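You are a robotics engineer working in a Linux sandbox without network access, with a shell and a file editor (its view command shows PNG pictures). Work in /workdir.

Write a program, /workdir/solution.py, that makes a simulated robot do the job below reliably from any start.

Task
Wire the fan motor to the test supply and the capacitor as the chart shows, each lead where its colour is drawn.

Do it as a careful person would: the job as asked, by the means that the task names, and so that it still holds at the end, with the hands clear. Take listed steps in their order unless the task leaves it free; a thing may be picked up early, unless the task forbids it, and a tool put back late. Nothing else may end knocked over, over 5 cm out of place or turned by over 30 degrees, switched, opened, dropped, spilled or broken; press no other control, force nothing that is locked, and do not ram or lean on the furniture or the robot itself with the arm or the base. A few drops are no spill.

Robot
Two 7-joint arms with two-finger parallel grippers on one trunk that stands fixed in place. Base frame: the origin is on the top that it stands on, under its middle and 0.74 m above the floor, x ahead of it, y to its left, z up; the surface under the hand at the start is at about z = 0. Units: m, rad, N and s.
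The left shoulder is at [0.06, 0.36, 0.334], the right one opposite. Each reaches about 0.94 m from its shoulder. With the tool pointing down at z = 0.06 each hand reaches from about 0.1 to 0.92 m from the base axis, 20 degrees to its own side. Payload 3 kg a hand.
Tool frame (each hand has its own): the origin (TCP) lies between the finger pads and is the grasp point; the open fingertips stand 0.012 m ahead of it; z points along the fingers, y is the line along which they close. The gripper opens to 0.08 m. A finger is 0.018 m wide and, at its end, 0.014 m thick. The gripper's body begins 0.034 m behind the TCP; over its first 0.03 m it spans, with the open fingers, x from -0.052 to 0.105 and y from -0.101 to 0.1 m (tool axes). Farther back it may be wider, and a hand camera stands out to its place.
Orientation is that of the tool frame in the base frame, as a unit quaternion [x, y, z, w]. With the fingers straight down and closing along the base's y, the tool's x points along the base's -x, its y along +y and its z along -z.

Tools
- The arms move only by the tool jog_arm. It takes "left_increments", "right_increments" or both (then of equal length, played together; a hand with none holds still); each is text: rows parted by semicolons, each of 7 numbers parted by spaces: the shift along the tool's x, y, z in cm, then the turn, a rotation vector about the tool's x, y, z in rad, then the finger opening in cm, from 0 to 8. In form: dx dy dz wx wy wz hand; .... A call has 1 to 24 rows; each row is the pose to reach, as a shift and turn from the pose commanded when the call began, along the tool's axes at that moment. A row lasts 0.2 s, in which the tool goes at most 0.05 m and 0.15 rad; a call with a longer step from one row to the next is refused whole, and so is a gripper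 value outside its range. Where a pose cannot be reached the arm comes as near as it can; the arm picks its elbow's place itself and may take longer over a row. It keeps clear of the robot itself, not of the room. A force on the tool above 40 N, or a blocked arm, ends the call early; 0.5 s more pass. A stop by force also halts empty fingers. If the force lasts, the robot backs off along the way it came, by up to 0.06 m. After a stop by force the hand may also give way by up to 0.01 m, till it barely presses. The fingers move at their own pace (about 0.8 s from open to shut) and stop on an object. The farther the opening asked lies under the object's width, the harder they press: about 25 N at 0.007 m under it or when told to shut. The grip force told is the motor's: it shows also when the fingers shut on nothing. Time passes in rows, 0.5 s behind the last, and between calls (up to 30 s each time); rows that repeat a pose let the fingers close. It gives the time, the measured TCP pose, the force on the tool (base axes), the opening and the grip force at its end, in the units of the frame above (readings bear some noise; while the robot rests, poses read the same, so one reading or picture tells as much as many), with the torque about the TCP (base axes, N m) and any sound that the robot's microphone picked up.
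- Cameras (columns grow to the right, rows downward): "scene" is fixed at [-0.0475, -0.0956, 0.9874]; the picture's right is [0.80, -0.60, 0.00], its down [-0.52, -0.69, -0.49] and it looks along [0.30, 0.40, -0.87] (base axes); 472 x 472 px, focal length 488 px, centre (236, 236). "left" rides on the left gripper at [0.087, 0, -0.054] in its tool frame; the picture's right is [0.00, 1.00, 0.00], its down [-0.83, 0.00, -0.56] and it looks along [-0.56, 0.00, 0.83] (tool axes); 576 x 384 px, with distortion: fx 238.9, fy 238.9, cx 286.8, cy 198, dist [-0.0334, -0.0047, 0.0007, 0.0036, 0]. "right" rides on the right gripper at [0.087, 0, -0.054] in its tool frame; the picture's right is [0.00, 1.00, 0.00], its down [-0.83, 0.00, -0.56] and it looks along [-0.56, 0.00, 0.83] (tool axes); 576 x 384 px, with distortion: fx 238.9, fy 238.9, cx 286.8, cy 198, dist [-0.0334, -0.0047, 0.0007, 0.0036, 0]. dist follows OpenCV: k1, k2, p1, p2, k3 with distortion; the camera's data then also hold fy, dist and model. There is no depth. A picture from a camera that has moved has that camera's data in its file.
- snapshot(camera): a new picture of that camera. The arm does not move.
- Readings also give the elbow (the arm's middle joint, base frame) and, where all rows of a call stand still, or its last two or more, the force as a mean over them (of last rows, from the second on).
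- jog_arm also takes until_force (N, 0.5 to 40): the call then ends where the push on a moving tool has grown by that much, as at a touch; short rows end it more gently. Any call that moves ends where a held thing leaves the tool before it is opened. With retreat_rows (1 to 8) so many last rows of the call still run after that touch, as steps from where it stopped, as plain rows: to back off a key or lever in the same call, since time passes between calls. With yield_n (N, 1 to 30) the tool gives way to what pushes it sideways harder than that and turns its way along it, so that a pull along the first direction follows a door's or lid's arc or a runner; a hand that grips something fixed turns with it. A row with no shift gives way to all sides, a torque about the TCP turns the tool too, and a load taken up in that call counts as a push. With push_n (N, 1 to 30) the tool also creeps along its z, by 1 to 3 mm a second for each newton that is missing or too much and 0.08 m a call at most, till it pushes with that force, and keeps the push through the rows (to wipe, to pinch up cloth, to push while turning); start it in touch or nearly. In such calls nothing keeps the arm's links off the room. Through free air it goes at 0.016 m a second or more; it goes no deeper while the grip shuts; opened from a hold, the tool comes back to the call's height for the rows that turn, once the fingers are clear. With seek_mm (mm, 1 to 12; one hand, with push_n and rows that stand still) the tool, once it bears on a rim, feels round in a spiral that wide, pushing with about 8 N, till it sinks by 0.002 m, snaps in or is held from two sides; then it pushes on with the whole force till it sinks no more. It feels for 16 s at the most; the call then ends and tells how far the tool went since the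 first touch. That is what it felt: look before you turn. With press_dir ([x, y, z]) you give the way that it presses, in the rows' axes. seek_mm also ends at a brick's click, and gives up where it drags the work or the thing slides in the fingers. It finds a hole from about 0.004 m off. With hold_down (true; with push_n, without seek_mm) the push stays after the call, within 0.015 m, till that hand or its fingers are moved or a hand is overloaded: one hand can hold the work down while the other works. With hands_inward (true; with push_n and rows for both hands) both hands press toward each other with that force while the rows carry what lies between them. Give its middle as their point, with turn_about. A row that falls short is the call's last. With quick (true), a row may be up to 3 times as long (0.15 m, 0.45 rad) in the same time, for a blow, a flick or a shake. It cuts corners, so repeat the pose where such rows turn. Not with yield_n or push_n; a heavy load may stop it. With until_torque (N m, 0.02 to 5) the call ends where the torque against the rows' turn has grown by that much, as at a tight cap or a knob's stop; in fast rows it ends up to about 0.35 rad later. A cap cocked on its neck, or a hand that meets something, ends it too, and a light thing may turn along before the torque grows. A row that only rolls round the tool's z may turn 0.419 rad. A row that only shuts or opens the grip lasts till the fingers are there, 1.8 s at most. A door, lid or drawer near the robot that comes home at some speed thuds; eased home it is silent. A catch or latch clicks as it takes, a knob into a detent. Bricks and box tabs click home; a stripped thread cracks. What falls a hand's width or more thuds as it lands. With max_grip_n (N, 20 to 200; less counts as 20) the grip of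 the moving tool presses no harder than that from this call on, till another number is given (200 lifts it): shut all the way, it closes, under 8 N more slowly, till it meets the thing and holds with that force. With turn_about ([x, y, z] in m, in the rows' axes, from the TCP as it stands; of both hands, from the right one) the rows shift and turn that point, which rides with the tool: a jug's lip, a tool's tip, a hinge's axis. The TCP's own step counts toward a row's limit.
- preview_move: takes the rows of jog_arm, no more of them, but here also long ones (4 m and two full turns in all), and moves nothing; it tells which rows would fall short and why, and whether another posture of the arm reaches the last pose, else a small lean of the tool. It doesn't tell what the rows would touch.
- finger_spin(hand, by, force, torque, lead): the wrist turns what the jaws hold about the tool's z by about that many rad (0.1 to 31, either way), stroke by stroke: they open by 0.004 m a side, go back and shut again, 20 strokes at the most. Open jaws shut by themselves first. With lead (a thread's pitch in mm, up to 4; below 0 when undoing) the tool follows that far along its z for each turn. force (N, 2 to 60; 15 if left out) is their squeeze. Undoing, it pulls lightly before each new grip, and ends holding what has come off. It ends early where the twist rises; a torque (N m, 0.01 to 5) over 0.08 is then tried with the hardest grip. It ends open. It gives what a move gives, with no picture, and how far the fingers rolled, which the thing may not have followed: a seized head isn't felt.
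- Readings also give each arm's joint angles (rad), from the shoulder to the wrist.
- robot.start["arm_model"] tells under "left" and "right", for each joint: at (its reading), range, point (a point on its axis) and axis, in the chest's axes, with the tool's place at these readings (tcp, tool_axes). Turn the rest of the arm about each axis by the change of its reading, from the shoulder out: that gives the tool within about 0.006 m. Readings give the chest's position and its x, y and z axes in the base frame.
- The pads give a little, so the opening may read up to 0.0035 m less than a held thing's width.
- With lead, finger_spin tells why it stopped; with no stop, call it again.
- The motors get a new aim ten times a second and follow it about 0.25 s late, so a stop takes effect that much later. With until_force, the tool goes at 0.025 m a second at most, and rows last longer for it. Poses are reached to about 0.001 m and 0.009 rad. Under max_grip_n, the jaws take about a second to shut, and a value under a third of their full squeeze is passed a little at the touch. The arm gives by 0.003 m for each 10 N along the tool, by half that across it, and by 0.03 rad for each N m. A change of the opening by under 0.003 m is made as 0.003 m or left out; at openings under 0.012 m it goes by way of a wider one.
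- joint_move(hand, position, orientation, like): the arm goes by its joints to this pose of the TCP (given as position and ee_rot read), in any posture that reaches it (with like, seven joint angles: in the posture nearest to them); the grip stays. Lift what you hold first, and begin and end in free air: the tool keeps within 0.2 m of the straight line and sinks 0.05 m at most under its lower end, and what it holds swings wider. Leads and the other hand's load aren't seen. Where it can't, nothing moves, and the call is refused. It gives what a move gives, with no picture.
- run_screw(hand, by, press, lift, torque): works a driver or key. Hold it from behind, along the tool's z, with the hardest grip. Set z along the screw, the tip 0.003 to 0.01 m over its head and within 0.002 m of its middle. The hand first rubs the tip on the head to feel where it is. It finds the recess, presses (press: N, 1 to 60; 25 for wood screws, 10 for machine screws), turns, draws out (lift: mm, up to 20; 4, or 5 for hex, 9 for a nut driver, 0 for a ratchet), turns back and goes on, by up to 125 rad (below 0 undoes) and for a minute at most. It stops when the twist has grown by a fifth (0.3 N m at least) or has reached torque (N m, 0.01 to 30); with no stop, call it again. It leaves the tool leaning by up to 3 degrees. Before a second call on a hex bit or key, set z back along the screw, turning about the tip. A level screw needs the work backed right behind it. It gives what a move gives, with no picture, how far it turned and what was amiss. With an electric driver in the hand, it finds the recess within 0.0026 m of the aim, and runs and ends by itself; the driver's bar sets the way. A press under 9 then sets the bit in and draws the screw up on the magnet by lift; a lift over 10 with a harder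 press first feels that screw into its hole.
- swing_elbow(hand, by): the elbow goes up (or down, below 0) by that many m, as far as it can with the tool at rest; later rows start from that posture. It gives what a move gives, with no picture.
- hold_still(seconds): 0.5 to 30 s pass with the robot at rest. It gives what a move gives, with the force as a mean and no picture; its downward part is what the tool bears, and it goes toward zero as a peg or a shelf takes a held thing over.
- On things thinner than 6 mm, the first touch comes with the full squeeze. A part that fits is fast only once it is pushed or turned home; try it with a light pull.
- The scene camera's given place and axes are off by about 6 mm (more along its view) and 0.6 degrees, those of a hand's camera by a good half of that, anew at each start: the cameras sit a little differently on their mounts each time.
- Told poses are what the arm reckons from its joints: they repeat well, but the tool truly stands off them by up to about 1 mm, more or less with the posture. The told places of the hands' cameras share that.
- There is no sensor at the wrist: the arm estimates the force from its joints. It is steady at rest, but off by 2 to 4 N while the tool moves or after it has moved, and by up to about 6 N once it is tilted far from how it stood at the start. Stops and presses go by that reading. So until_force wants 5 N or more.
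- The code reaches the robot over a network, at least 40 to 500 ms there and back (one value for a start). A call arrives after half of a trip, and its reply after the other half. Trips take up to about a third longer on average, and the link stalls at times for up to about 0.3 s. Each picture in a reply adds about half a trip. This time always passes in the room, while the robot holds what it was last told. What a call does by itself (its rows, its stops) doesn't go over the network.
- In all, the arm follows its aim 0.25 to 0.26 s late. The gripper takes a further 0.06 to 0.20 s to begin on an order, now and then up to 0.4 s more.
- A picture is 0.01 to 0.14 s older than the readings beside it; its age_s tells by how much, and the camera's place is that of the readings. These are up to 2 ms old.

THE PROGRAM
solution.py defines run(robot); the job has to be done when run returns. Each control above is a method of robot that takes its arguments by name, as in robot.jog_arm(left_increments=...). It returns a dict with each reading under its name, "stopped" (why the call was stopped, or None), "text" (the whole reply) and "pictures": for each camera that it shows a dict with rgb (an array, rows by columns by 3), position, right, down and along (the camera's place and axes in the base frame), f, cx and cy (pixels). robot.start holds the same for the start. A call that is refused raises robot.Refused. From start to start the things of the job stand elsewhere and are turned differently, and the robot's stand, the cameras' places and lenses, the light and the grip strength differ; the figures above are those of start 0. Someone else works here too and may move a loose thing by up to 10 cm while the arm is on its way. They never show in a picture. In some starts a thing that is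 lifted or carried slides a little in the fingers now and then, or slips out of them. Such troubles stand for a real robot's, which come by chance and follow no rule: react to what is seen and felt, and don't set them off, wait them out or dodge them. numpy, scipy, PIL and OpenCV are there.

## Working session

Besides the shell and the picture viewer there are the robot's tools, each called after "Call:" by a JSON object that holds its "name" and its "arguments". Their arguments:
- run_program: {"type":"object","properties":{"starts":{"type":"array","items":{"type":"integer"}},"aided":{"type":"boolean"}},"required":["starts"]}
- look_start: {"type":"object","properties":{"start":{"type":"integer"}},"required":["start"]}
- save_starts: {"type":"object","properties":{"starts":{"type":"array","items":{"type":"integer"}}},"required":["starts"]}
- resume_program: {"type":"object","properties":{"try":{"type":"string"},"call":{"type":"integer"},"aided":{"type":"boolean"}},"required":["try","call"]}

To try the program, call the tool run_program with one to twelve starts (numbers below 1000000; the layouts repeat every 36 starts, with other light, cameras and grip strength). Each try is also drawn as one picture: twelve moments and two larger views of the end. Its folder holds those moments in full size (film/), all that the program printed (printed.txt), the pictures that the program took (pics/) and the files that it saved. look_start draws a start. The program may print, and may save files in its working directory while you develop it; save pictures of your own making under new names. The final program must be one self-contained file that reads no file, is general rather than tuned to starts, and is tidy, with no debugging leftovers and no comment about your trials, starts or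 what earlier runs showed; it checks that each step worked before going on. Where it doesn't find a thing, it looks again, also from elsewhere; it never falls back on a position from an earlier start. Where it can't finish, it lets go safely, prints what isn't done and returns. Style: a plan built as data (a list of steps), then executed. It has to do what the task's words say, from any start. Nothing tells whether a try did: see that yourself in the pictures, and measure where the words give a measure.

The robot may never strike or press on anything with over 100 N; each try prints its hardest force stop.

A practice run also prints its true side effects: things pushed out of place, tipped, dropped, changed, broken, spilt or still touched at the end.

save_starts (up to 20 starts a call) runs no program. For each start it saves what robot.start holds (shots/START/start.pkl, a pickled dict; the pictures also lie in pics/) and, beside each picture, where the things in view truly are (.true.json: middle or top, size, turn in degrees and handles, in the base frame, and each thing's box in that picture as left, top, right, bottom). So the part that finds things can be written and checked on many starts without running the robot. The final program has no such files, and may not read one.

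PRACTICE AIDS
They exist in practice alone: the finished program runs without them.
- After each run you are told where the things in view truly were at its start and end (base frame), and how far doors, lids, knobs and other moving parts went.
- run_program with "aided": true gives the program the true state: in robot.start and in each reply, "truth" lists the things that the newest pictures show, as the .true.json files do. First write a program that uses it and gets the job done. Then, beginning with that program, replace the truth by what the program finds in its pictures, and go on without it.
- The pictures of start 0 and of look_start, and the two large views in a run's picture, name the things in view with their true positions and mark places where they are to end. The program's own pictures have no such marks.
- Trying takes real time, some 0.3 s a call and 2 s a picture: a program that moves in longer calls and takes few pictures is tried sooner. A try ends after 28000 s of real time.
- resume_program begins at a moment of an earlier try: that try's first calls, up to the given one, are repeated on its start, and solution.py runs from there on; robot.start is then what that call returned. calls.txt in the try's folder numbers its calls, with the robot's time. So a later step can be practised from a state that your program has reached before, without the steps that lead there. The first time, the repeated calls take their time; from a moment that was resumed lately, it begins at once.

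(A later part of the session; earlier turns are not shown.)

Call:
{"name": "run_program", "arguments": {"starts": [5]}}

```text
start 5: the program ran to its end; ended at 51 s after 34 calls; force stops 0; side effects: none; picture: runs/010_start5/film.png
truly, at the start (base frame, m): black patch lead middle [0.111, 0.849, 0.003]; black plug middle [0.102, 0.735, 0.007], turned -171.0 degrees; black plug middle [0.154, 0.744, 0.007], turned -171.0 degrees; red patch lead middle [0.399, 0.865, 0.003]; red plug middle [0.39, 0.751, 0.007], turned -171.0 degrees; red plug middle [0.442, 0.759, 0.007], turned -171.0 degrees; blue patch lead middle [0.264, -0.008, 0.003]; blue plug middle [0.3, 0.1, 0.007], turned -32.0 degrees; blue plug middle [0.344, 0.073, 0.007], turned -32.0 degrees
truly, at the end (base frame, m): black patch lead middle [0.111, 0.849, 0.003]; black plug middle [0.102, 0.735, 0.007], turned -171.0 degrees; black plug middle [0.154, 0.744, 0.007], turned -171.0 degrees; red patch lead middle [0.399, 0.865, 0.003]; red plug middle [0.39, 0.751, 0.007], turned -171.0 degrees; red plug middle [0.442, 0.759, 0.007], turned -171.0 degrees; yellow patch lead middle [0.159, 0.1, 0.003]; blue patch lead middle [0.264, -0.008, 0.003]; blue plug middle [0.3, 0.1, 0.007], turned -32.0 degrees; blue plug middle [0.344, 0.073, 0.007], turned -32.0 degrees; slot wedge middle [0.246, -0.185, 0.039], turned -90.0 degrees; slot wedge middle [0.246, -0.221, 0.039], turned -90.0 degrees; slot wedge middle [0.246, -0.257, 0.039], turned -90.0 degrees; slot wedge middle [0.246, -0.293, 0.039], turned -90.0 degrees; slot wedge middle [0.246, -0.329, 0.039], turned -90.0 degrees; slot wedge middle [0.246, -0.365, 0.039], turned -90.0 degrees
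z 0.05 True
z 0.035 True
z 0.025 True
z 0.018 True
z 0.1 True
x 0.185 True
x 0.195 True
x 0.203 True
x 0.17 True
[[0.098, 0.798, 0.054], [0.126, 0.782, 0.046], [0.157, 0.755, 0.043], [0.185, 0.718, 0.046], [0.205, 0.674, 0.054], [0.215, 0.626, 0.067]]
DBG swing off left [ 0.02 -0.02 -0.05  0.05  0.2  -0.01 -0.23] None
whole True
part True
DBG swing off left [ 0.01 -0.01 -0.03  0.03  0.14 -0.   -0.15] None
part True
DBG swing off left [ 0.02 -0.02 -0.05  0.05  0.2  -0.01 -0.23] None
part True
   cost 5.31 [-1.75  0.53  0.52  2.78 -2.59 -0.25  1.39] [0.025 0.004]
at 41.9 [0.2344, 0.4331, 0.0506] F [-0.2, 0.9, 0.4] w 0.0126 0.0 q [-1.73, 0.52, 0.48, 2.8, -2.51, -0.26, 1.28] []
back 0.015 42.7 [0.2344, 0.4336, 0.0507] F [-0.2, 1.0, 0.2] w 0.0126 0.0 q [-1.73, 0.52, 0.47, 2.8, -2.51, -0.26, 1.29] ['left hand out of reach, approached as far as the arm can: row 1 (row 1: the arm would meet']
     err [ 9.8 -0.2  0.6] 0.005 [0.024 0.005]
   cost 5.49 [-1.68  0.33  0.71  2.88 -2.68 -0.06  1.71] [0.025 0.009]
DBG refused left [-1.68, 0.33, 0.71, 2.88, -2.68, -0.06, 1.71] [-1.857, 0.19, 0.707, 2.848, -2.709, -0.314, 1.702] [[0.025], [0.009]] it found no way there; nothing moved
DBG refused left [-1.68, 0.33, 0.71, 2.88, -2.68, -0.06, 1.71] [-1.857, 0.19, 0.707, 2.848, -2.709, -0.314, 1.702] [[0.025], [0.009]] it found no way there; nothing moved
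the left arm found no way
   cost 5.53 [-1.79  0.61  0.48  2.75 -2.59 -0.31  1.33] [0.022 0.002]
at 48.2 [0.2341, 0.4341, 0.0503] F [0.1, 0.3, 0.6] w 0.0126 0.1 q [-1.75, 0.59, 0.42, 2.76, -2.5, -0.32, 1.23] []
back 0.015 49.0 [0.2341, 0.4343, 0.0504] F [0.2, 0.2, 0.5] w 0.0126 0.1 q [-1.75, 0.59, 0.42, 2.77, -2.5, -0.32, 1.23] ['left hand out of reach, approached as far as the arm can: row 1 (row 1: the arm would meet']
     err [10.1 -0.3  0.4] 0.004 [0.022 0.003]
```

```bash
cd /workdir; ls; ls my src runs; cat src/core.py
```

```text
my
pics
runs
shots
solution.py
src
start0
my:
chk.py
dev.py
exp.py
exp2.py
fake.py
feas.py
kin.py
m.py
meas.py
mont.py
off.py
scene0.png
scene1.png
scene2.png
scene3.png
survey.py
t.py
top.py
tr.py
z.png
zoom.py
zz.py

runs:
002_start1
004_start0
005_start13
005_start29
006_start27
006_start29
007_start0
007_start1
007_start10
007_start11
007_start2
007_start3
007_start4
007_start5
007_start6
007_start7
007_start8
007_start9
008_start5
009_start5
010_start5

src:
core.py
motion.py
vision.py
import numpy as np
import cv2
from scipy import ndimage
from scipy.optimize import least_squares
from scipy.spatial.transform import Rotation

PI = np.pi
EX, EY, EZ = np.eye(3)
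DOWN = np.diag([-1.0, 1.0, -1.0])
HANDS = ("left", "right")


class Trouble(Exception):
    """A step did not work out."""


# ---------------------------------------------------------------- geometry

def turn(axis, angle):
    """Rotation matrices about base axis 0, 1 or 2."""
    angle = np.asarray(angle, float)
    i, j = (axis + 1) % 3, (axis + 2) % 3
    out = np.zeros(angle.shape + (3, 3))
    out[..., axis, axis] = 1
    out[..., i, i] = out[..., j, j] = np.cos(angle)
    out[..., j, i] = np.sin(angle)
    out[..., i, j] = -np.sin(angle)
    return out


def unit(v):
    return v / np.linalg.norm(v, axis=-1, keepdims=True)


def norm(v):
    return np.linalg.norm(v, axis=-1)


def heading(angle):
    return np.array([np.cos(angle), np.sin(angle), 0.0])


def wrap(angle):
    return (angle + PI) % (2 * PI) - PI


def tool_axes(yaw, pitch=0.0, roll=0.0):
    """The tool's axes with the camera looking along yaw; pitch leans the fingers that way."""
    return turn(2, yaw) @ turn(0, roll) @ turn(1, -pitch) @ DOWN


def angle_between(a, b):
    return np.arccos(np.clip((np.einsum("...ij,...ij", a, b) - 1) / 2, -1, 1))


class Box:
    """An obstacle given by two corners in its own frame."""

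    def __init__(self, low, high, origin=(0, 0, 0), axes=np.eye(3)):
        low, high = np.array(low, float), np.array(high, float)
        self.axes = axes
        self.middle = np.asarray(origin) + axes @ (low + high) / 2
        self.half = (high - low) / 2

    def distance(self, points):
        d = np.abs((points - self.middle) @ self.axes) - self.half
        out = np.maximum(d, 0)
        return np.sqrt(np.einsum("...i,...i", out, out)) + np.minimum(d.max(-1), 0)


# ---------------------------------------------------------------- the arms

# Link lengths (a, d, alpha) of the right arm; the left one is its mirror image.
LINKS = [(0, 0, 0), (0, 0, -PI / 2), (0, 0.316, PI / 2), (0.0825, 0, PI / 2),
         (-0.0825, 0.384, -PI / 2), (0, 0, PI / 2), (0.088, 0, PI / 2)]
SIGNS = np.array([1, 1, 1, -1, 1, -1, 1.0])
OFFSETS = np.array([0, 0, 0, 0, 0, PI, PI / 4])
WRIST_TO_TCP = 0.207
FLANGE = turn(2, 3 * PI / 4)

# Balls (link, x, y, z, radius) that fill the arm; link 0 is the foot, link 8 the tool.
BALLS = np.array(
    [(0, 0, 0, -0.294, 0.078), (0, 0, 0, -0.234, 0.062), (0, -0.09, 0.035, -0.3, 0.06),
     (0, -0.09, -0.035, -0.3, 0.06), (0, -0.06, 0, -0.264, 0.06),
     (1, 0, 0, -0.17, 0.06), (1, 0, 0, -0.12, 0.06), (1, 0, -0.04, -0.06, 0.055),
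     (1, 0, -0.03, 0, 0.06), (1, 0, -0.075, 0, 0.056),
     (2, 0, 0, 0.03, 0.06), (2, 0, 0, 0.075, 0.056), (2, 0, -0.06, 0.04, 0.055),
     (2, 0, -0.12, 0, 0.06), (2, 0, -0.17, 0, 0.06),
     (3, 0, 0, -0.1, 0.06), (3, 0, 0, -0.06, 0.055), (3, 0.04, 0.03, -0.03, 0.05),
     (3, 0.08, 0.06, 0, 0.055), (3, 0.08, 0.02, 0, 0.055),
     (4, 0, 0, 0.02, 0.055), (4, 0, 0, 0.06, 0.055), (4, -0.04, 0.04, 0.03, 0.05),
     (4, -0.08, 0.06, 0, 0.055), (4, -0.08, 0.095, 0, 0.06),
     (5, 0, 0, -0.22, 0.06), (5, 0, 0.05, -0.18, 0.045), (5, 0, 0.08, -0.14, 0.033),
     (5, 0, 0.085, -0.11, 0.033), (5, 0, 0.09, -0.08, 0.033), (5, 0, 0.095, -0.05, 0.033),
     (5, 0, 0.03, 0, 0.05), (5, 0, 0.082, 0, 0.05),
     (6, 0, 0, 0, 0.048), (6, 0.04, 0, 0, 0.045), (6, 0.088, 0.048, 0, 0.045),
     (6, 0.088, 0.02, 0, 0.047), (6, 0.088, -0.015, 0, 0.047),
     (7, 0, 0, 0.07, 0.047), (7, 0.035, 0.035, 0.08, 0.028), (7, 0.05, 0.05, 0.083, 0.022)]
    + [(8, 0, y, -0.055, 0.021) for y in np.linspace(-0.08, 0.08, 7)]
    + [(8, 0, y, -0.046, 0.012) for y in (-0.089, 0.089)]
    + [(8, 0, y, -0.082, 0.026) for y in (-0.075, -0.04, 0.04, 0.075)]
    + [(8, 0, 0, -0.082, 0.033), (8, 0.087, 0, -0.055, 0.019), (8, 0.055, 0, -0.074, 0.01)]
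    + [(8, -0.048, y, z, 0.004) for y in (-0.014, 0.014) for z in (-0.044, -0.071)]
    + [(8, 0, s * y, z, r) for y, z, r in ((0.007, 0.003, 0.009), (0.012, -0.012, 0.011), (0.014, -0.028, 0.012))
       for s in (-1, 1)])
BALL_LINK = BALLS[:, 0].astype(int)
RADII = BALLS[:, 4]
FINGER = np.arange(len(BALLS)) >= len(BALLS) - 6
PAIRS = np.array([(i, j) for i, a in enumerate(BALL_LINK) for j, b in enumerate(BALL_LINK)
                  if a <= 2 and b >= 5 or a in (3, 4) and b >= 7 and not FINGER[j]
                  or a == 5 and b == 8 and BALLS[i, 3] < -0.06]).T


def gaps(a, b):
    """Distances between two sets of points, for many postures at once."""
    square = (a * a).sum(-1)[..., None] + (b * b).sum(-1)[..., None, :] - 2 * a @ np.swapaxes(b, -1, -2)
    return np.sqrt(np.maximum(square, 0))


class Arm:
    """Kinematics of one arm."""

    def __init__(self, hand, start):
        model = start["arm_model"][hand]
        self.mirror = np.array([1, -1 if hand == "left" else 1, 1.0])
        self.shoulder = np.array(start["chest position"]) + model["point"][1]
        self.range = np.array(model["range"])

    def frames(self, q):
        q = np.atleast_2d(q) * SIGNS + OFFSETS
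        axes, points = [np.broadcast_to(np.eye(3), (len(q), 3, 3))], [np.zeros((len(q), 3))]
        for i, (a, d, alpha) in enumerate(LINKS):
            r = axes[-1] @ turn(0, alpha)
            points.append(points[-1] + r[:, :, 0] * a + r[:, :, 2] * d)
            axes.append(r @ turn(2, q[:, i]))
        points.append(points[-1] + axes[-1][:, :, 2] * WRIST_TO_TCP)
        axes.append(axes[-1] @ FLANGE * self.mirror)
        return self.shoulder + np.stack(points, 1) * self.mirror, np.stack(axes, 1) * self.mirror[:, None]

    def pose(self, q):
        points, axes = self.frames(q)
        return (points[0, -1], axes[0, -1]) if np.ndim(q) == 1 else (points[:, -1], axes[:, -1])

    def balls(self, q, opening):
        points, axes = self.frames(q)
        local = BALLS[:, 1:4].copy()
        local[FINGER, 1] += np.sign(local[FINGER, 1]) * opening / 2
        return points[:, BALL_LINK] + (axes[:, BALL_LINK] @ local[:, :, None])[..., 0]

    def slack(self, q):
        """How far the joints are from their stops."""
        return np.minimum(q - self.range[:, 0], self.range[:, 1] - q).min(-1)

    def postures(self, position, axes, count=90):
        """The joint angles that reach a pose, sampled along the last joint."""
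        axes = self.mirror[:, None] * axes * self.mirror
        t7 = np.linspace(self.range[6, 0] + 0.05, self.range[6, 1] - 0.05, count) + OFFSETS[6]
        r6 = axes @ FLANGE.T @ turn(2, -t7) @ turn(0, -PI / 2)
        home = axes[:, 2] * WRIST_TO_TCP + LINKS[6][0] * r6[:, :, 0] - (position - self.shoulder) * self.mirror
        upper, lower, crank = LINKS[2][1], LINKS[4][1], LINKS[3][0]
        l1, l2 = np.hypot(upper, crank), np.hypot(lower, crank)
        u = np.einsum("nji,nj->ni", r6, home)
        with np.errstate(invalid="ignore"):
            t4 = (np.arccos((l1 ** 2 + l2 ** 2 - norm(home) ** 2) / (2 * l1 * l2))
                  + np.arctan2(upper, crank) + np.arctan2(lower, crank) - 2 * PI)
            side = np.sign(crank - crank * np.cos(t4) - upper * np.sin(t4))
            rise = np.arcsin((crank * np.sin(t4) - upper * np.cos(t4) - lower) / np.hypot(u[:, 0], u[:, 1]))
        found = []
        for t6 in (rise, PI - rise):
            t6 = (t6 - np.arctan2(u[:, 1], u[:, 0]) + 1.2) % (2 * PI) - 1.2
            r56 = turn(0, PI / 2) @ turn(2, t6)
            v = np.einsum("nij,nj->ni", r56, u)
            t5 = np.arctan2(-v[:, 1] * side, v[:, 0] * side)
            r3 = r6 @ np.swapaxes(turn(0, PI / 2) @ turn(2, t4) @ turn(0, -PI / 2) @ turn(2, t5) @ r56, 1, 2)
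            for s in (1, -1):
                found.append(np.stack([np.arctan2(s * r3[:, 1, 2], s * r3[:, 0, 2]),
                                       s * np.arccos(np.clip(r3[:, 2, 2], -1, 1)),
                                       np.arctan2(s * r3[:, 2, 1], -s * r3[:, 2, 0]), t4, t5, t6, t7], 1))
        q = (np.vstack(found) - OFFSETS) * SIGNS
        return q[self.slack(q) > 0]
```

```bash
cd /workdir; cat src/motion.py; cat src/vision.py
```

```text
# ---------------------------------------------------------------- moving

POLE = [Box((-0.03, -0.03, 0), (0.03, 0.03, 1.0)), Box((-0.1, -0.05, 0), (0.07, 0.05, 0.12))]


class Body:
    """The robot: its readings, its room to move, and its motions."""

    def __init__(self, robot):
        self.robot = robot
        self.state = robot.start
        self.arms = {hand: Arm(hand, robot.start) for hand in HANDS}
        self.opening = {hand: self.width(hand) for hand in HANDS}
        self.obstacles = []
        self.random = np.random.default_rng(1)

    def joints(self, hand):
        return np.array(self.state[hand + "_joint angles"])

    def position(self, hand):
        return np.array(self.state[hand + "_position"])

    def axes(self, hand):
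        return Rotation.from_quat(self.state[hand + "_ee_rot"]).as_matrix()

    def width(self, hand):
        return self.state[hand + "_gripper_width"]

    def clearance(self, hand, q, opening=None):
        """For each posture: the least gap to the robot itself, and to the room."""
        other = HANDS[hand == "left"]
        balls = self.arms[hand].balls(q, self.opening[hand] if opening is None else opening)
        own = (gaps(balls, balls)[:, PAIRS[0], PAIRS[1]] - RADII[PAIRS[0]] - RADII[PAIRS[1]]).min(1)
        moving, radii = balls[:, BALL_LINK > 1], RADII[BALL_LINK > 1]
        fellow = self.arms[other].balls(self.joints(other), self.opening[other])[0]
        own = np.minimum(own, ((gaps(moving, fellow) - RADII).min(2) - radii).min(1) - 0.01)
        own = np.min([own] + [(box.distance(moving) - radii).min(1) for box in POLE], 0)
        room = np.min([moving[..., 2]] + [box.distance(moving) for box in self.obstacles], 0) - radii
        return own, room.min(1)

    def free(self, hand, q, margin):
        own, room = self.clearance(hand, q)
        return (own > margin[0]) & (room > margin[1])

    def find_path(self, hand, goal, allowed=None, tries=1200):
        """Joint-space waypoints to a posture, or None."""
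        arm, begin = self.arms[hand], self.joints(hand)
        ends = np.array([begin, goal])
        own, room = self.clearance(hand, ends)

        def passable(a, b):
            q = np.linspace(a, b, int(np.abs(b - a).max() / 0.035) + 2)
            away = np.abs(q[:, None] - ends).max(2) * 0.08
            points, axes = arm.pose(q)
            line = np.linspace(points[0], points[-1], len(q))
            if norm(points - line).max() > 0.12 or points[:, 2].min() < line[:, 2].min() - 0.04:
                return False
            if allowed is not None and not allowed(points, axes).all():
                return False
            a, b = self.clearance(hand, q)
            return ((a > np.minimum((own - 0.004 + away).min(1), 0.022))
                    & (b > np.minimum((room - 0.004 + away).min(1), 0.03))).all()

        if passable(begin, goal):
            return [goal]
        trees = [([begin], [0]), ([goal], [0])]

        def grow(tree, target):
            nodes, parents = tree
            i = int(np.argmin(norm(np.array(nodes) - target)))
            span = norm(target - nodes[i])
            new = nodes[i] + (target - nodes[i]) * min(1, 0.45 / (span + 1e-9))
            if not passable(nodes[i], new):
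                return None
            nodes.append(new)
            parents.append(i)
            return new

        def branch(tree):
            i = len(tree[0]) - 1
            chain = [tree[0][i]]
            while i:
                i = tree[1][i]
                chain.append(tree[0][i])
            return chain

        for n in range(tries):
            first, second = trees[n % 2], trees[1 - n % 2]
            target = begin + (goal - begin) * self.random.random() + self.random.normal(size=7) * (0.35 + n / tries)
            new = grow(first, np.clip(target, arm.range[:, 0] + 0.08, arm.range[:, 1] - 0.08))
            while new is not None:
                reached = grow(second, new)
                if reached is None:
                    break
                if norm(reached - new) < 1e-6:
                    return self.shorten(branch(trees[0])[::-1] + branch(trees[1])[1:], passable)[1:]
        return None

    def shorten(self, path, passable):
        for n in range(120):
            if len(path) < 3:
                break
            i = self.random.integers(1, len(path) - 1)
            if passable(path[i - 1], path[i + 1]):
                del path[i]
                continue
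            moved = path[i] + ((path[i - 1] + path[i + 1]) / 2 - path[i]) * self.random.random(7)
            if passable(path[i - 1], moved) and passable(moved, path[i + 1]):
                path[i] = moved
        return path

    def swing(self, hand, q):
        """Goes by the joints to one posture."""
        position, axes = self.arms[hand].pose(q)
        try:
            self.state = self.robot.joint_move(hand=hand, position=position.tolist(), like=q.tolist(),
                                               orientation=Rotation.from_matrix(axes).as_quat().tolist())
        except self.robot.Refused as why:
            print("DBG refused", hand, q.round(2).tolist(), self.joints(hand).tolist(), np.round(self.clearance(hand, q), 3).tolist(), why)
            return False
        if np.abs(self.joints(hand) - q).max() > 0.15 or self.state["stopped"]: print("DBG swing off", hand, (self.joints(hand) - q).round(2), self.state["stopped"])
        return not self.state["stopped"]

    def travel(self, hand, goals, allowed=None):
        """Goes to the first of the postures that a way is found to, and gives its index."""
        for index, goal in enumerate(goals):
            for attempt in range(2):
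                path = self.find_path(hand, goal, allowed)
                if path is None:
                    break
                if all(self.swing(hand, q) for q in path):
                    return index
        raise Trouble(f"the {hand} arm found no way")

    def rate(self, hand, position, axes, opening=None, count=90):
        """The postures for a pose, with a cost for their nearness to stops and obstacles."""
        arm = self.arms[hand]
        q = arm.postures(position, axes, count)
        if not len(q):
            return q, np.zeros(0)
        own, room = self.clearance(hand, q, opening)
        slack = arm.slack(q)
        cost = 3 * np.exp(-own / 0.015) + 2 * np.exp(-room / 0.015) + 2 * np.exp(-slack / 0.1)
        good = (own > 0.004) & (room > 0.0) & (slack > 0.02)
        return q[good], cost[good]

    def effort(self, hand, q):
        return norm((q - self.joints(hand)) * [1, 1, 1, 1, 0.7, 0.7, 0.5])

    def reach(self, hand, poses, allowed=None, room=0.02):
        """Goes to the best of some poses, given as (position, axes, cost)."""
        options = []
        for position, axes, cost in poses:
            q, costs = self.rate(hand, position, axes, count=60)
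            if len(q):
                costs = costs + cost + 0.5 * self.effort(hand, q) + 100 * (self.clearance(hand, q)[1] < room)
                options.append((costs.min(), q[costs.argmin()]))
        options.sort(key=lambda option: option[0])
        self.travel(hand, [q for cost, q in options[:4] if cost < 100], allowed)

    def picture(self, hand):
        return self.robot.snapshot(camera=hand)["pictures"][hand]

    def jog(self, hand, poses, opening=None, **options):
        """Plays poses, given in the base frame, as the rows of one call."""
        if opening is not None:
            self.opening[hand] = opening
        here, axes = self.position(hand), self.axes(hand)
        rows = [np.r_[(p - here) @ axes * 100, Rotation.from_matrix(axes.T @ r).as_rotvec(), self.opening[hand] * 100]
                for p, r in poses]
        options[hand + "_increments"] = "; ".join(" ".join(f"{value:.4f}" for value in row) for row in rows)
        self.state = self.robot.jog_arm(**options)
        return self.state

    def glide(self, hand, position, axes=None, step=0.02, opening=None, **options):
        """Moves the tool along a straight line."""
        here, now = self.position(hand), self.axes(hand)
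        spin = Rotation.from_matrix(now.T @ (now if axes is None else axes)).as_rotvec()
        count = min(int(max(norm(position - here) / step, norm(spin) / (5 * step))) + 1, 24)
        return self.jog(hand, [(here + (position - here) * t, now @ Rotation.from_rotvec(spin * t).as_matrix())
                               for t in np.arange(1, count + 1) / count], opening, **options)

    def grip(self, hand, opening, **options):
        return self.jog(hand, [(self.position(hand), self.axes(hand))], opening, **options)


# ---------------------------------------------------------------- pictures

class View:
    """A hand camera's picture; mount corrects the camera's told place and axes."""

    def __init__(self, picture, mount=np.zeros(6)):
        self.rgb = np.asarray(picture["rgb"], np.float32)
        self.told_axes = Rotation.from_matrix(np.array([picture[k] for k in ("right", "down", "along")]).T).as_matrix()
        self.told_position = np.array(picture["position"], float)
        self.focal = np.array([picture["f"], picture.get("fy", picture["f"])])
        self.centre = np.array([picture["cx"], picture["cy"]]) - 0.5
        self.lens = np.array(picture.get("dist", np.zeros(5)), float)
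        self.correct(mount)

    def correct(self, mount):
        self.position = self.told_position + self.told_axes @ mount[:3]
        self.axes = self.told_axes @ Rotation.from_rotvec(mount[3:]).as_matrix()

    def bend(self, xy):
        k1, k2, p1, p2, k3 = self.lens
        x, y = xy[..., 0], xy[..., 1]
        r2 = np.minimum(x * x + y * y, 3.0)
        k = 1 + r2 * (k1 + r2 * (k2 + r2 * k3))
        return np.stack([x * k + 2 * p1 * x * y + p2 * (r2 + 2 * x * x),
                         y * k + 2 * p2 * x * y + p1 * (r2 + 2 * y * y)], -1)

    def project(self, points):
        local = (points - self.position) @ self.axes
        return self.bend(local[..., :2] / np.maximum(local[..., 2:], 1e-4)) * self.focal + self.centre

    def rays(self, pixels):
        bent = (np.asarray(pixels, float) - self.centre) / self.focal
        xy = bent.copy()
        for _ in range(10):
            xy += bent - self.bend(xy)
        return np.concatenate([xy, np.ones_like(xy[..., :1])], -1) @ self.axes.T

    def on_plane(self, pixels, point, normal):
        rays = self.rays(pixels)
        return self.position + rays * ((point - self.position) @ normal / (rays @ normal))[..., None]

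    def sample(self, image, points, outside=np.nan):
        """The image's values where the points show in it."""
        pixels = np.clip(self.project(points), -10, 5000).astype(np.float32)
        flat = pixels.reshape(-1, 2)
        flat = np.resize(flat, (len(flat) // 1000 + 1, 1000, 2))
        values = cv2.remap(image, flat, None, cv2.INTER_LINEAR, borderValue=(outside,) * 3)
        count = pixels.size // 2
        return values.reshape((-1,) + image.shape[2:])[:count].reshape(pixels.shape[:-1] + image.shape[2:])


# ---------------------------------------------------------------- sockets

RING = 0.010
SOCKET_HEIGHT = 0.043


def circle(radius, count, normal=EX):
    angle = np.arange(count) * 2 * PI / count
    return radius * (np.cos(angle)[:, None] * np.cross(EZ, normal) + np.sin(angle)[:, None] * EZ)


def whiteness(view):
    return np.log(view.rgb[..., 0] + view.rgb[..., 1] + 12)


def fit_ring(view, guess, normal=EX, reach=0.003):
    """The middle and radius of a socket's pale ring in the plane through the guess, and how much of it shows."""
    image = whiteness(view)
    spokes = circle(1.0, 48, normal)
    middle, radius = guess.copy(), RING
    for span in (reach, 0.0015):
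        radii = radius + np.arange(-span - 0.001, span + 0.001, 0.0001)
        values = np.nan_to_num(view.sample(image, middle + spokes[:, None] * radii[:, None]), nan=9.0)
        slope = -ndimage.gaussian_filter1d(np.exp(values), 4, axis=1, order=1)[:, 10:-10]
        peak = slope.argmax(1) + 10
        rows = np.arange(len(spokes))
        clear = (values[rows, peak - 10] - values[rows, peak + 9] > 0.25) & (values.max(1) < 8)
        if clear.sum() < 12:
            return None
        design, found = np.c_[spokes[clear] @ np.cross(EZ, normal), spokes[clear, 2], np.ones(clear.sum())], radii[peak][clear]
        weight = np.ones(len(found))
        for scale in (0.001, 0.0007, 0.0005, 0.0003, 0.0003, 0.0003):
            fit = np.linalg.lstsq(design * weight[:, None], found * weight, rcond=None)[0]
            weight = 1 / (1 + ((design @ fit - found) / scale) ** 2)
        middle, radius = middle + fit[0] * np.cross(EZ, normal) + fit[1] * EZ, fit[2]
    return middle, radius, (np.abs(design @ fit - found) < 0.0005).sum() / len(spokes)


def find_rings(view, low, high):
    """Pale rings with a dark hole on upright faces that look toward the robot, between two corners."""
    image = whiteness(view)
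    x, y = np.meshgrid(np.arange(low[0], high[0], 0.001), np.arange(low[1], high[1], 0.001), indexing="ij")
    spots = np.stack([x, y, np.full_like(x, SOCKET_HEIGHT)], -1)
    pale = np.sort(view.sample(image, spots[:, :, None] + circle(0.65 * RING, 12)), -1)[..., 1]
    around = np.sort(view.sample(image, spots[:, :, None] + circle(1.3 * RING, 12)), -1)[..., -3]
    score = np.nan_to_num(np.minimum(pale - around, 1.5 * (pale - view.sample(image, spots))))
    score[-unit(view.position - spots)[..., 0] < 0.3] = 0
    rings = []
    for spot in spots[(score == ndimage.maximum_filter(score, 15)) & (score > 0.2)]:
        ring = fit_ring(view, spot)
        if ring and ring[2] > 0.6 and abs(ring[1] / RING - 1) < 0.2 and all(norm(ring[0] - r[0]) > 0.01 for r in rings):
            rings.append(ring)
    return rings
```

```bash
cd /workdir; cat my/exp.py; cat my/exp2.py; cat my/survey.py; cat my/fake.py; cat my/dev.py; cat my/feas.py
```

```text
rad=np.radians
S=dict(LIVE=.665,NEUT=.625,COMM=.55,MAIN=.51,LINK=.47,START=.43,FEED=.245,OUT=.205)
def boxes(ox,oy):
    o=(.26+ox,oy,0)
    return [Box((0,.59,0),(.078,.70,.126),o),Box((0,.405,0),(.028,.58,.086),o),Box((.04,.465,0),(.13,.56,.128),o),Box((.078,.41,0.07),(.094,.47,.095),o),Box((0,.175,0),(.028,.273,.086),o),Box((.025,.2,0),(.075,.25,.117),o),
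      Box((0,.17,-.02),(.3,.73,.0),(.41+ox,oy,.14),turn(1,-np.radians(68))),Box((-1,1.02,0),(1,1.2,2)),Box((.17,-.8,0),(.8,-.13,.15)),Box((.4,-.8,0),(.8,-.1,.27))]
def hold(th,flip=0,g=.018):
    h=.012*np.cos(th)+.009*abs(np.sin(th))-.005
    return np.array([-g-h*np.tan(th),0,h]),turn(1,-th)@DOWN@turn(2,PI*flip)
def show(b,h,tag):
    s=b.state; t=[l for l in s['text'].split('\n') if not l.startswith(('left_','right_','chest','time','left joints','right joints'))]
    print(tag,s['time_s'],s[h+'_position'],'F',s[h+'_ft_force'],'w',s[h+'_gripper_width'],s[h+'_grasp_force'],'q',np.round(b.joints(h),2).tolist(),[x[:90] for x in t])
def plugs(b,c,h='left'):
    r=b.robot.snapshot(camera=h)
    out=[]
    for t in r['truth']:
        if t['name']==c+' plug':
            print('  T',{k:v for k,v in t.items() if k in('centre','yaw','tilt')})
            d=heading(rad(t.get('yaw',0)+90)); out.append((np.array(t['centre'])*[1,1,0]+[0,0,.0065]+.012*d,np.arctan2(d[1],d[0])))
    return out
def goto_pair(b,h,tight,pre,R,opening,allowed=None):
    q,c=b.rate(h,tight,R,opening); q2,c2=b.rate(h,pre,R,opening)
    cc=c[:,None]+c2[None]+3*np.abs(q[:,None]-q2[None]).max(2)+.3*b.effort(h,q2)[None]
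    j=cc.min(0).argmin(); print('   cost',cc.min().round(2),q2[j].round(2),np.round(b.clearance(h,q2[j],opening),3).ravel())
    b.travel(h,[q2[j]],allowed)
def pick(b,h,front,yaw,th,g=.018,flip=0):
    t,R=hold(th,flip,g); P=turn(2,yaw); p=front+P@t; R=P@R
    b.grip(h,.034)
    goto_pair(b,h,p,p+[0,0,.05],R,.034); b.picture(h)
    b.glide(h,p+[0,0,.005],R,step=.012);b.glide(h,p,R); show(b,h,'down'); b.picture(h)
    b.grip(h,0.0); show(b,h,'grip'); b.picture(h)
    b.glide(h,p+[0,0,.06],R); show(b,h,'up'); b.picture(h)
def insert(b,h,name,th,ph,g=.018,flip=0,off=(0,0,0),mode='seek',back=.024):
    t,R=hold(th,flip,g); P=turn(0,ph); home=np.array([.26,S[name],.042])+P@t+off; R=P@R
    b.opening[h]=0
    goto_pair(b,h,home-[.03,0,0],home-[back,0,-.015],R,.013,lambda p,a:(p[:,2]<.25)&(a[:,2,2]<-.5))
    b.glide(h,home-[back,0,0],R);b.glide(h,home-[back,0,0],R); show(b,h,'pre'); print('   home',home); b.picture(h); b.robot.snapshot(camera='scene')
    d=(EX@b.axes(h)).tolist()
    if mode=='seek':
        b.jog(h,[(b.position(h),b.axes(h))]*3,push_n=25,seek_mm=4,press_dir=d); show(b,h,'seek')
    else:
        b.glide(h,home+[.004,0,0],R,step=.002,until_force=25); show(b,h,'push')
    b.picture(h)
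    b.state=b.robot.hold_still(seconds=.5); show(b,h,'still')
    b.grip(h,.022); show(b,h,'open')
    b.glide(h,b.position(h)-.05*b.axes(h)[:,2]); show(b,h,'away'); b.picture(h)
    b.glide(h,b.position(h)+[-.01,0.02,.08]); b.robot.snapshot(camera='scene')
def run(robot):
    b=Body(robot); b.obstacles=boxes(0,0); h='left'
    b.reach('right',[(np.array([.4,-.2,.42]),DOWN,0)])
    b.reach(h,[(np.array([.2,.72,.25]),DOWN,0)])
    P=plugs(b,'black'); P.sort(key=lambda p:-p[0][0])
    pick(b,h,*P[0],rad(25))
    keep=b.obstacles[0]; b.obstacles[0]=Box((.275,.59,0),(.34,.7,.126))
    insert(b,h,'NEUT',rad(25),0)
    b.obstacles[0]=keep
    b.reach(h,[(np.array([.3,.1,.25]),DOWN,0)])
    P=plugs(b,'blue'); P.sort(key=lambda p:-p[0][0])
    pick(b,h,*P[0],rad(15))
    insert(b,h,'START',rad(15),rad(-25))
    b.reach('right',[(np.array([.3,.1,.25]),tool_axes(1.57),0)]); plugs(b,'blue','right')
def run(robot):
    b=Body(robot); b.obstacles=boxes(0,0); h='left'; A=b.arms[h]
    b.reach('right',[(np.array([.4,-.2,.42]),DOWN,0)])
    b.grip(h,.013)
    def near(p,R):
        q,c=b.rate(h,np.array(p),R,count=300); return q[np.argmin(b.effort(h,q)+.2*c)]
    b.reach(h,[(np.array([.15,.85,.1]),DOWN,0)])
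    for z in (.05,.035,.025,.018,.1):
        print('z',z,b.swing(h,near([.15,.85,z],DOWN)))
    b.reach(h,[(np.array([.17,.645,.07]),DOWN,0)])
    for x in (.185,.195,.203,.17):
        print('x',x,b.swing(h,near([x,.645,.07],DOWN)))
    b.reach(h,[(np.array([.2,.72,.2]),DOWN,0)])
    q0=np.array([-1.773, 0.323, 0.218, 2.538, -0.983, 0.314, -1.206]);q1=np.array([-2.25, 0.48, 0.65, 2.65, -2.29, -0.2, 0.64])
    b.travel(h,[q0]); print(A.pose(np.linspace(q0,q1,6))[0].round(3).tolist())
    print('whole',b.swing(h,q1))
    for q in np.linspace(b.joints(h),q1,4)[1:]: print('part',b.swing(h,q))
    b.glide(h,b.position(h)+[-.02,0,.1])
    for th,ph in ((15,-25),(10,-10),(18,-30)):
      try:
        t,R=hold(rad(th)); P=turn(0,rad(ph)); home=np.array([.26,.43,.042])+P@t; R=P@R
        goto_pair(b,h,home-[.022,0,0],home-[.005,0,0],R,.013); show(b,h,'at')
        for d in (.015,.025,.03,.035,.04,.045):
            b.glide(h,home-[d,0,0],R); show(b,h,'back %.3f'%d); print('     err',((b.position(h)-home+[d,0,0])*1000).round(1),angle_between(b.axes(h),R).round(3),np.round(b.clearance(h,b.joints(h)),3).ravel())
            if norm(b.position(h)-home+[d,0,0])>.003: break
        b.glide(h,home+[0,.05,.1],R)
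      except Trouble as e: print(e)
CAM=np.array([.087,0,-.054])
def views(target,dists,elevs,azs,rolls=(0,)):
    # camera looks at target from azimuth az (direction of looking), elevation el below horizontal
    out=[]
    for i,d in enumerate(dists):
        for j,el in enumerate(elevs):
            for k,az in enumerate(azs):
                for r in rolls:
                    R=turn(2,az)@turn(1,el)@turn(0,r)@turn(1,-np.radians(56))@tool_axes(0,0)
                    look=R@np.array([-.56,0,.83]); c=np.array(target)-look*d
                    out.append((c-R@CAM,R,.3*(i+j)+.1*k+.2*abs(r)))
    return out
def run(robot):
    import time
    b=Body(robot); rad=np.radians
    b.obstacles=[Box((.2,.15,0),(.45,.75,.135)),Box((-.17,.17,-.02),(.19,.72,.29),(.45,0,.14),turn(1,-rad(68))) if 0 else Box((0,.17,-.02),(.3,.73,.03),(.39,0,.14),turn(1,-rad(68))),Box((-1,1.02,0),(1,1.2,2)),Box((.17,-.8,0),(.8,-.13,.15)),Box((.4,-.8,0),(.8,-.1,.27)),Box((.68,-1,0),(.8,1.2,2))]
    def eye(c,t,rolls=(0,.3,-.3),offs=(0,.2,-.2)):
        out=[]
        for dc in ((0,0,0),(0,0,.02),(.015,0,0),(0,.02*np.sign(c[1]-.36),0),(0,.03*np.sign(c[1]-.36),.03)):
            cc=np.array(c)+dc; d=unit(np.array(t)-cc)
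            for r in rolls:
                for o in offs:
                    R=turn(2,np.arctan2(d[1],d[0]))@turn(1,-np.arcsin(d[2])+o)@turn(0,r)@turn(1,-np.radians(56))@DOWN
                    out.append((cc-R@CAM,R,norm(np.array(dc))*15+.3*abs(r)+.5*abs(o)))
        return out
    def look(h,poses):
        try:
            b.reach(h,poses,room=.008); b.picture(h)
        except Trouble as e: print(e)
    look('right',views((.3,.1,0),(.33,),rad([80,70]),rad([90,60,120,30])))
    b.reach('right',[(np.array([.4,-.2,.42]),DOWN,0)])
    look('left',views((.25,.78,0),(.38,),rad([80,70]),rad([0,20,-20,40])))
    look('left',eye((.08,.62,.3),(.45,.48,.2)))
    look('left',eye((.05,.68,.18),(.25,.58,.04)))
    look('left',eye((.06,.6,.15),(.25,.53,.04),offs=(0.1,.3,-.1)))
    look('left',eye((.11,.13,.2),(.25,.25,.04)))
    look('left',eye((.08,.16,.16),(.25,.27,.04),offs=(0.1,.3,-.1)))
    look('left',views((.22,.13,0),(.33,),rad([85,75]),rad([0,20,-20,40,-40])))
import pickle,copy
class Fake:
    class Refused(Exception): pass
    def __init__(s,n):
        s.start=pickle.load(open(f'/workdir/shots/{n}/start.pkl','rb')); s.st={k:v for k,v in s.start.items() if k!='pictures'}; s.n=0
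    def joint_move(s,hand,position,orientation,like):
        s.st=dict(s.st); s.st[hand+'_position']=position; s.st[hand+'_ee_rot']=orientation; s.st[hand+'_joint angles']=like; s.n+=1
        return s.st
    def snapshot(s,camera):
        print('snap',camera,np.round(s.st[camera+'_position'],3),np.round(s.st[camera+'_joint angles'],2),s.n); return s.start
import glob,json,sys,time,pickle,os
for f in ('src/core','src/motion','src/vision'): exec(open(f'/workdir/{f}.py').read())
np.set_printoptions(precision=4,suppress=True,linewidth=170)
def load(f):
    d=json.load(open(f[:-4]+'.json')); d['rgb']=cv2.imread(f)[:,:,::-1]; return d
def pics(run,cam='left'): return [f for f in sorted(glob.glob(f'/workdir/runs/{run}/pics/*_{cam}.png')) if '/000_' not in f]
exec(open('/workdir/my/dev.py').read()); exec(open('/workdir/my/fake.py').read())
S=dict(LIVE=.665,NEUT=.625,COMM=.55,MAIN=.51,LINK=.47,START=.43,FEED=.245,OUT=.205)
def boxes(ox,oy):
    o=(.26+ox,oy,0)
    return [Box((0,.59,0),(.078,.70,.126),o),Box((0,.405,0),(.028,.58,.086),o),Box((.04,.465,0),(.13,.56,.128),o),Box((.078,.41,0.07),(.094,.47,.095),o),Box((0,.175,0),(.028,.273,.086),o),Box((.025,.2,0),(.075,.25,.117),o),
      Box((0,.17,-.02),(.3,.73,.0),(.41+ox,oy,.14),turn(1,-np.radians(68)))]
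def hold(th,flip,g=.018):
    h=.012*np.cos(th)+.009*abs(np.sin(th))-.005
    return np.array([-g-h*np.tan(th),0,h]),turn(1,-th)@DOWN@turn(2,PI*flip)
if __name__=='__main__':
  b=Body(Fake(0)); b.state=dict(b.state)
  for off in ((0,0),(0,-.05),(-.05,.05),(-.05,0),(-.05,-.05)):
    b.obstacles=boxes(*off); print('OFF',off)
    for name in ('MAIN','LINK','START','FEED','OUT'):
      for h in HANDS:
        res=[]
        for park in ([[0,-.5,0,2.3,0,1.3,0]] if h=='left' else [[a,-.6,0,1.5,0,1.3,0] for a in (0,-.5)]):
          b.state[HANDS[h=='left']+'_joint angles']=park
          for flip in (0,1):
            for th in (0,10,18,25):
              for ph in range(-40,41,10):
                t,R=hold(np.radians(th),flip); Rp=turn(0,np.radians(ph)); sc=[]
                for d in (0,.022):
                    q=b.arms[h].postures(np.array([.26+off[0]-d,S[name]+off[1],.042])+Rp@t,Rp@R)
                    if not len(q): break
                    own,room=b.clearance(h,q,.013); sl=b.arms[h].slack(q); s=np.min([own,room*6,sl*.25],0); i=s.argmax(); sc.append((s[i],own[i],room[i],sl[i]))
                else: res.append((min(sc),flip,th,ph,park[0]))
        res.sort(reverse=True)
        for flip in (0,1):
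            r=[x for x in res if x[1]==flip and x[0][0]>-.01][:4]
            if r: print('  ',name,h,'f',flip,' | '.join('th%d ph%d own%d room%d sl%.2f'%(x[2],x[3],x[0][1]*1000,x[0][2]*1000,x[0][3])+(' pk%.1f'%x[4] if h=='right' else '') for x in r))
```

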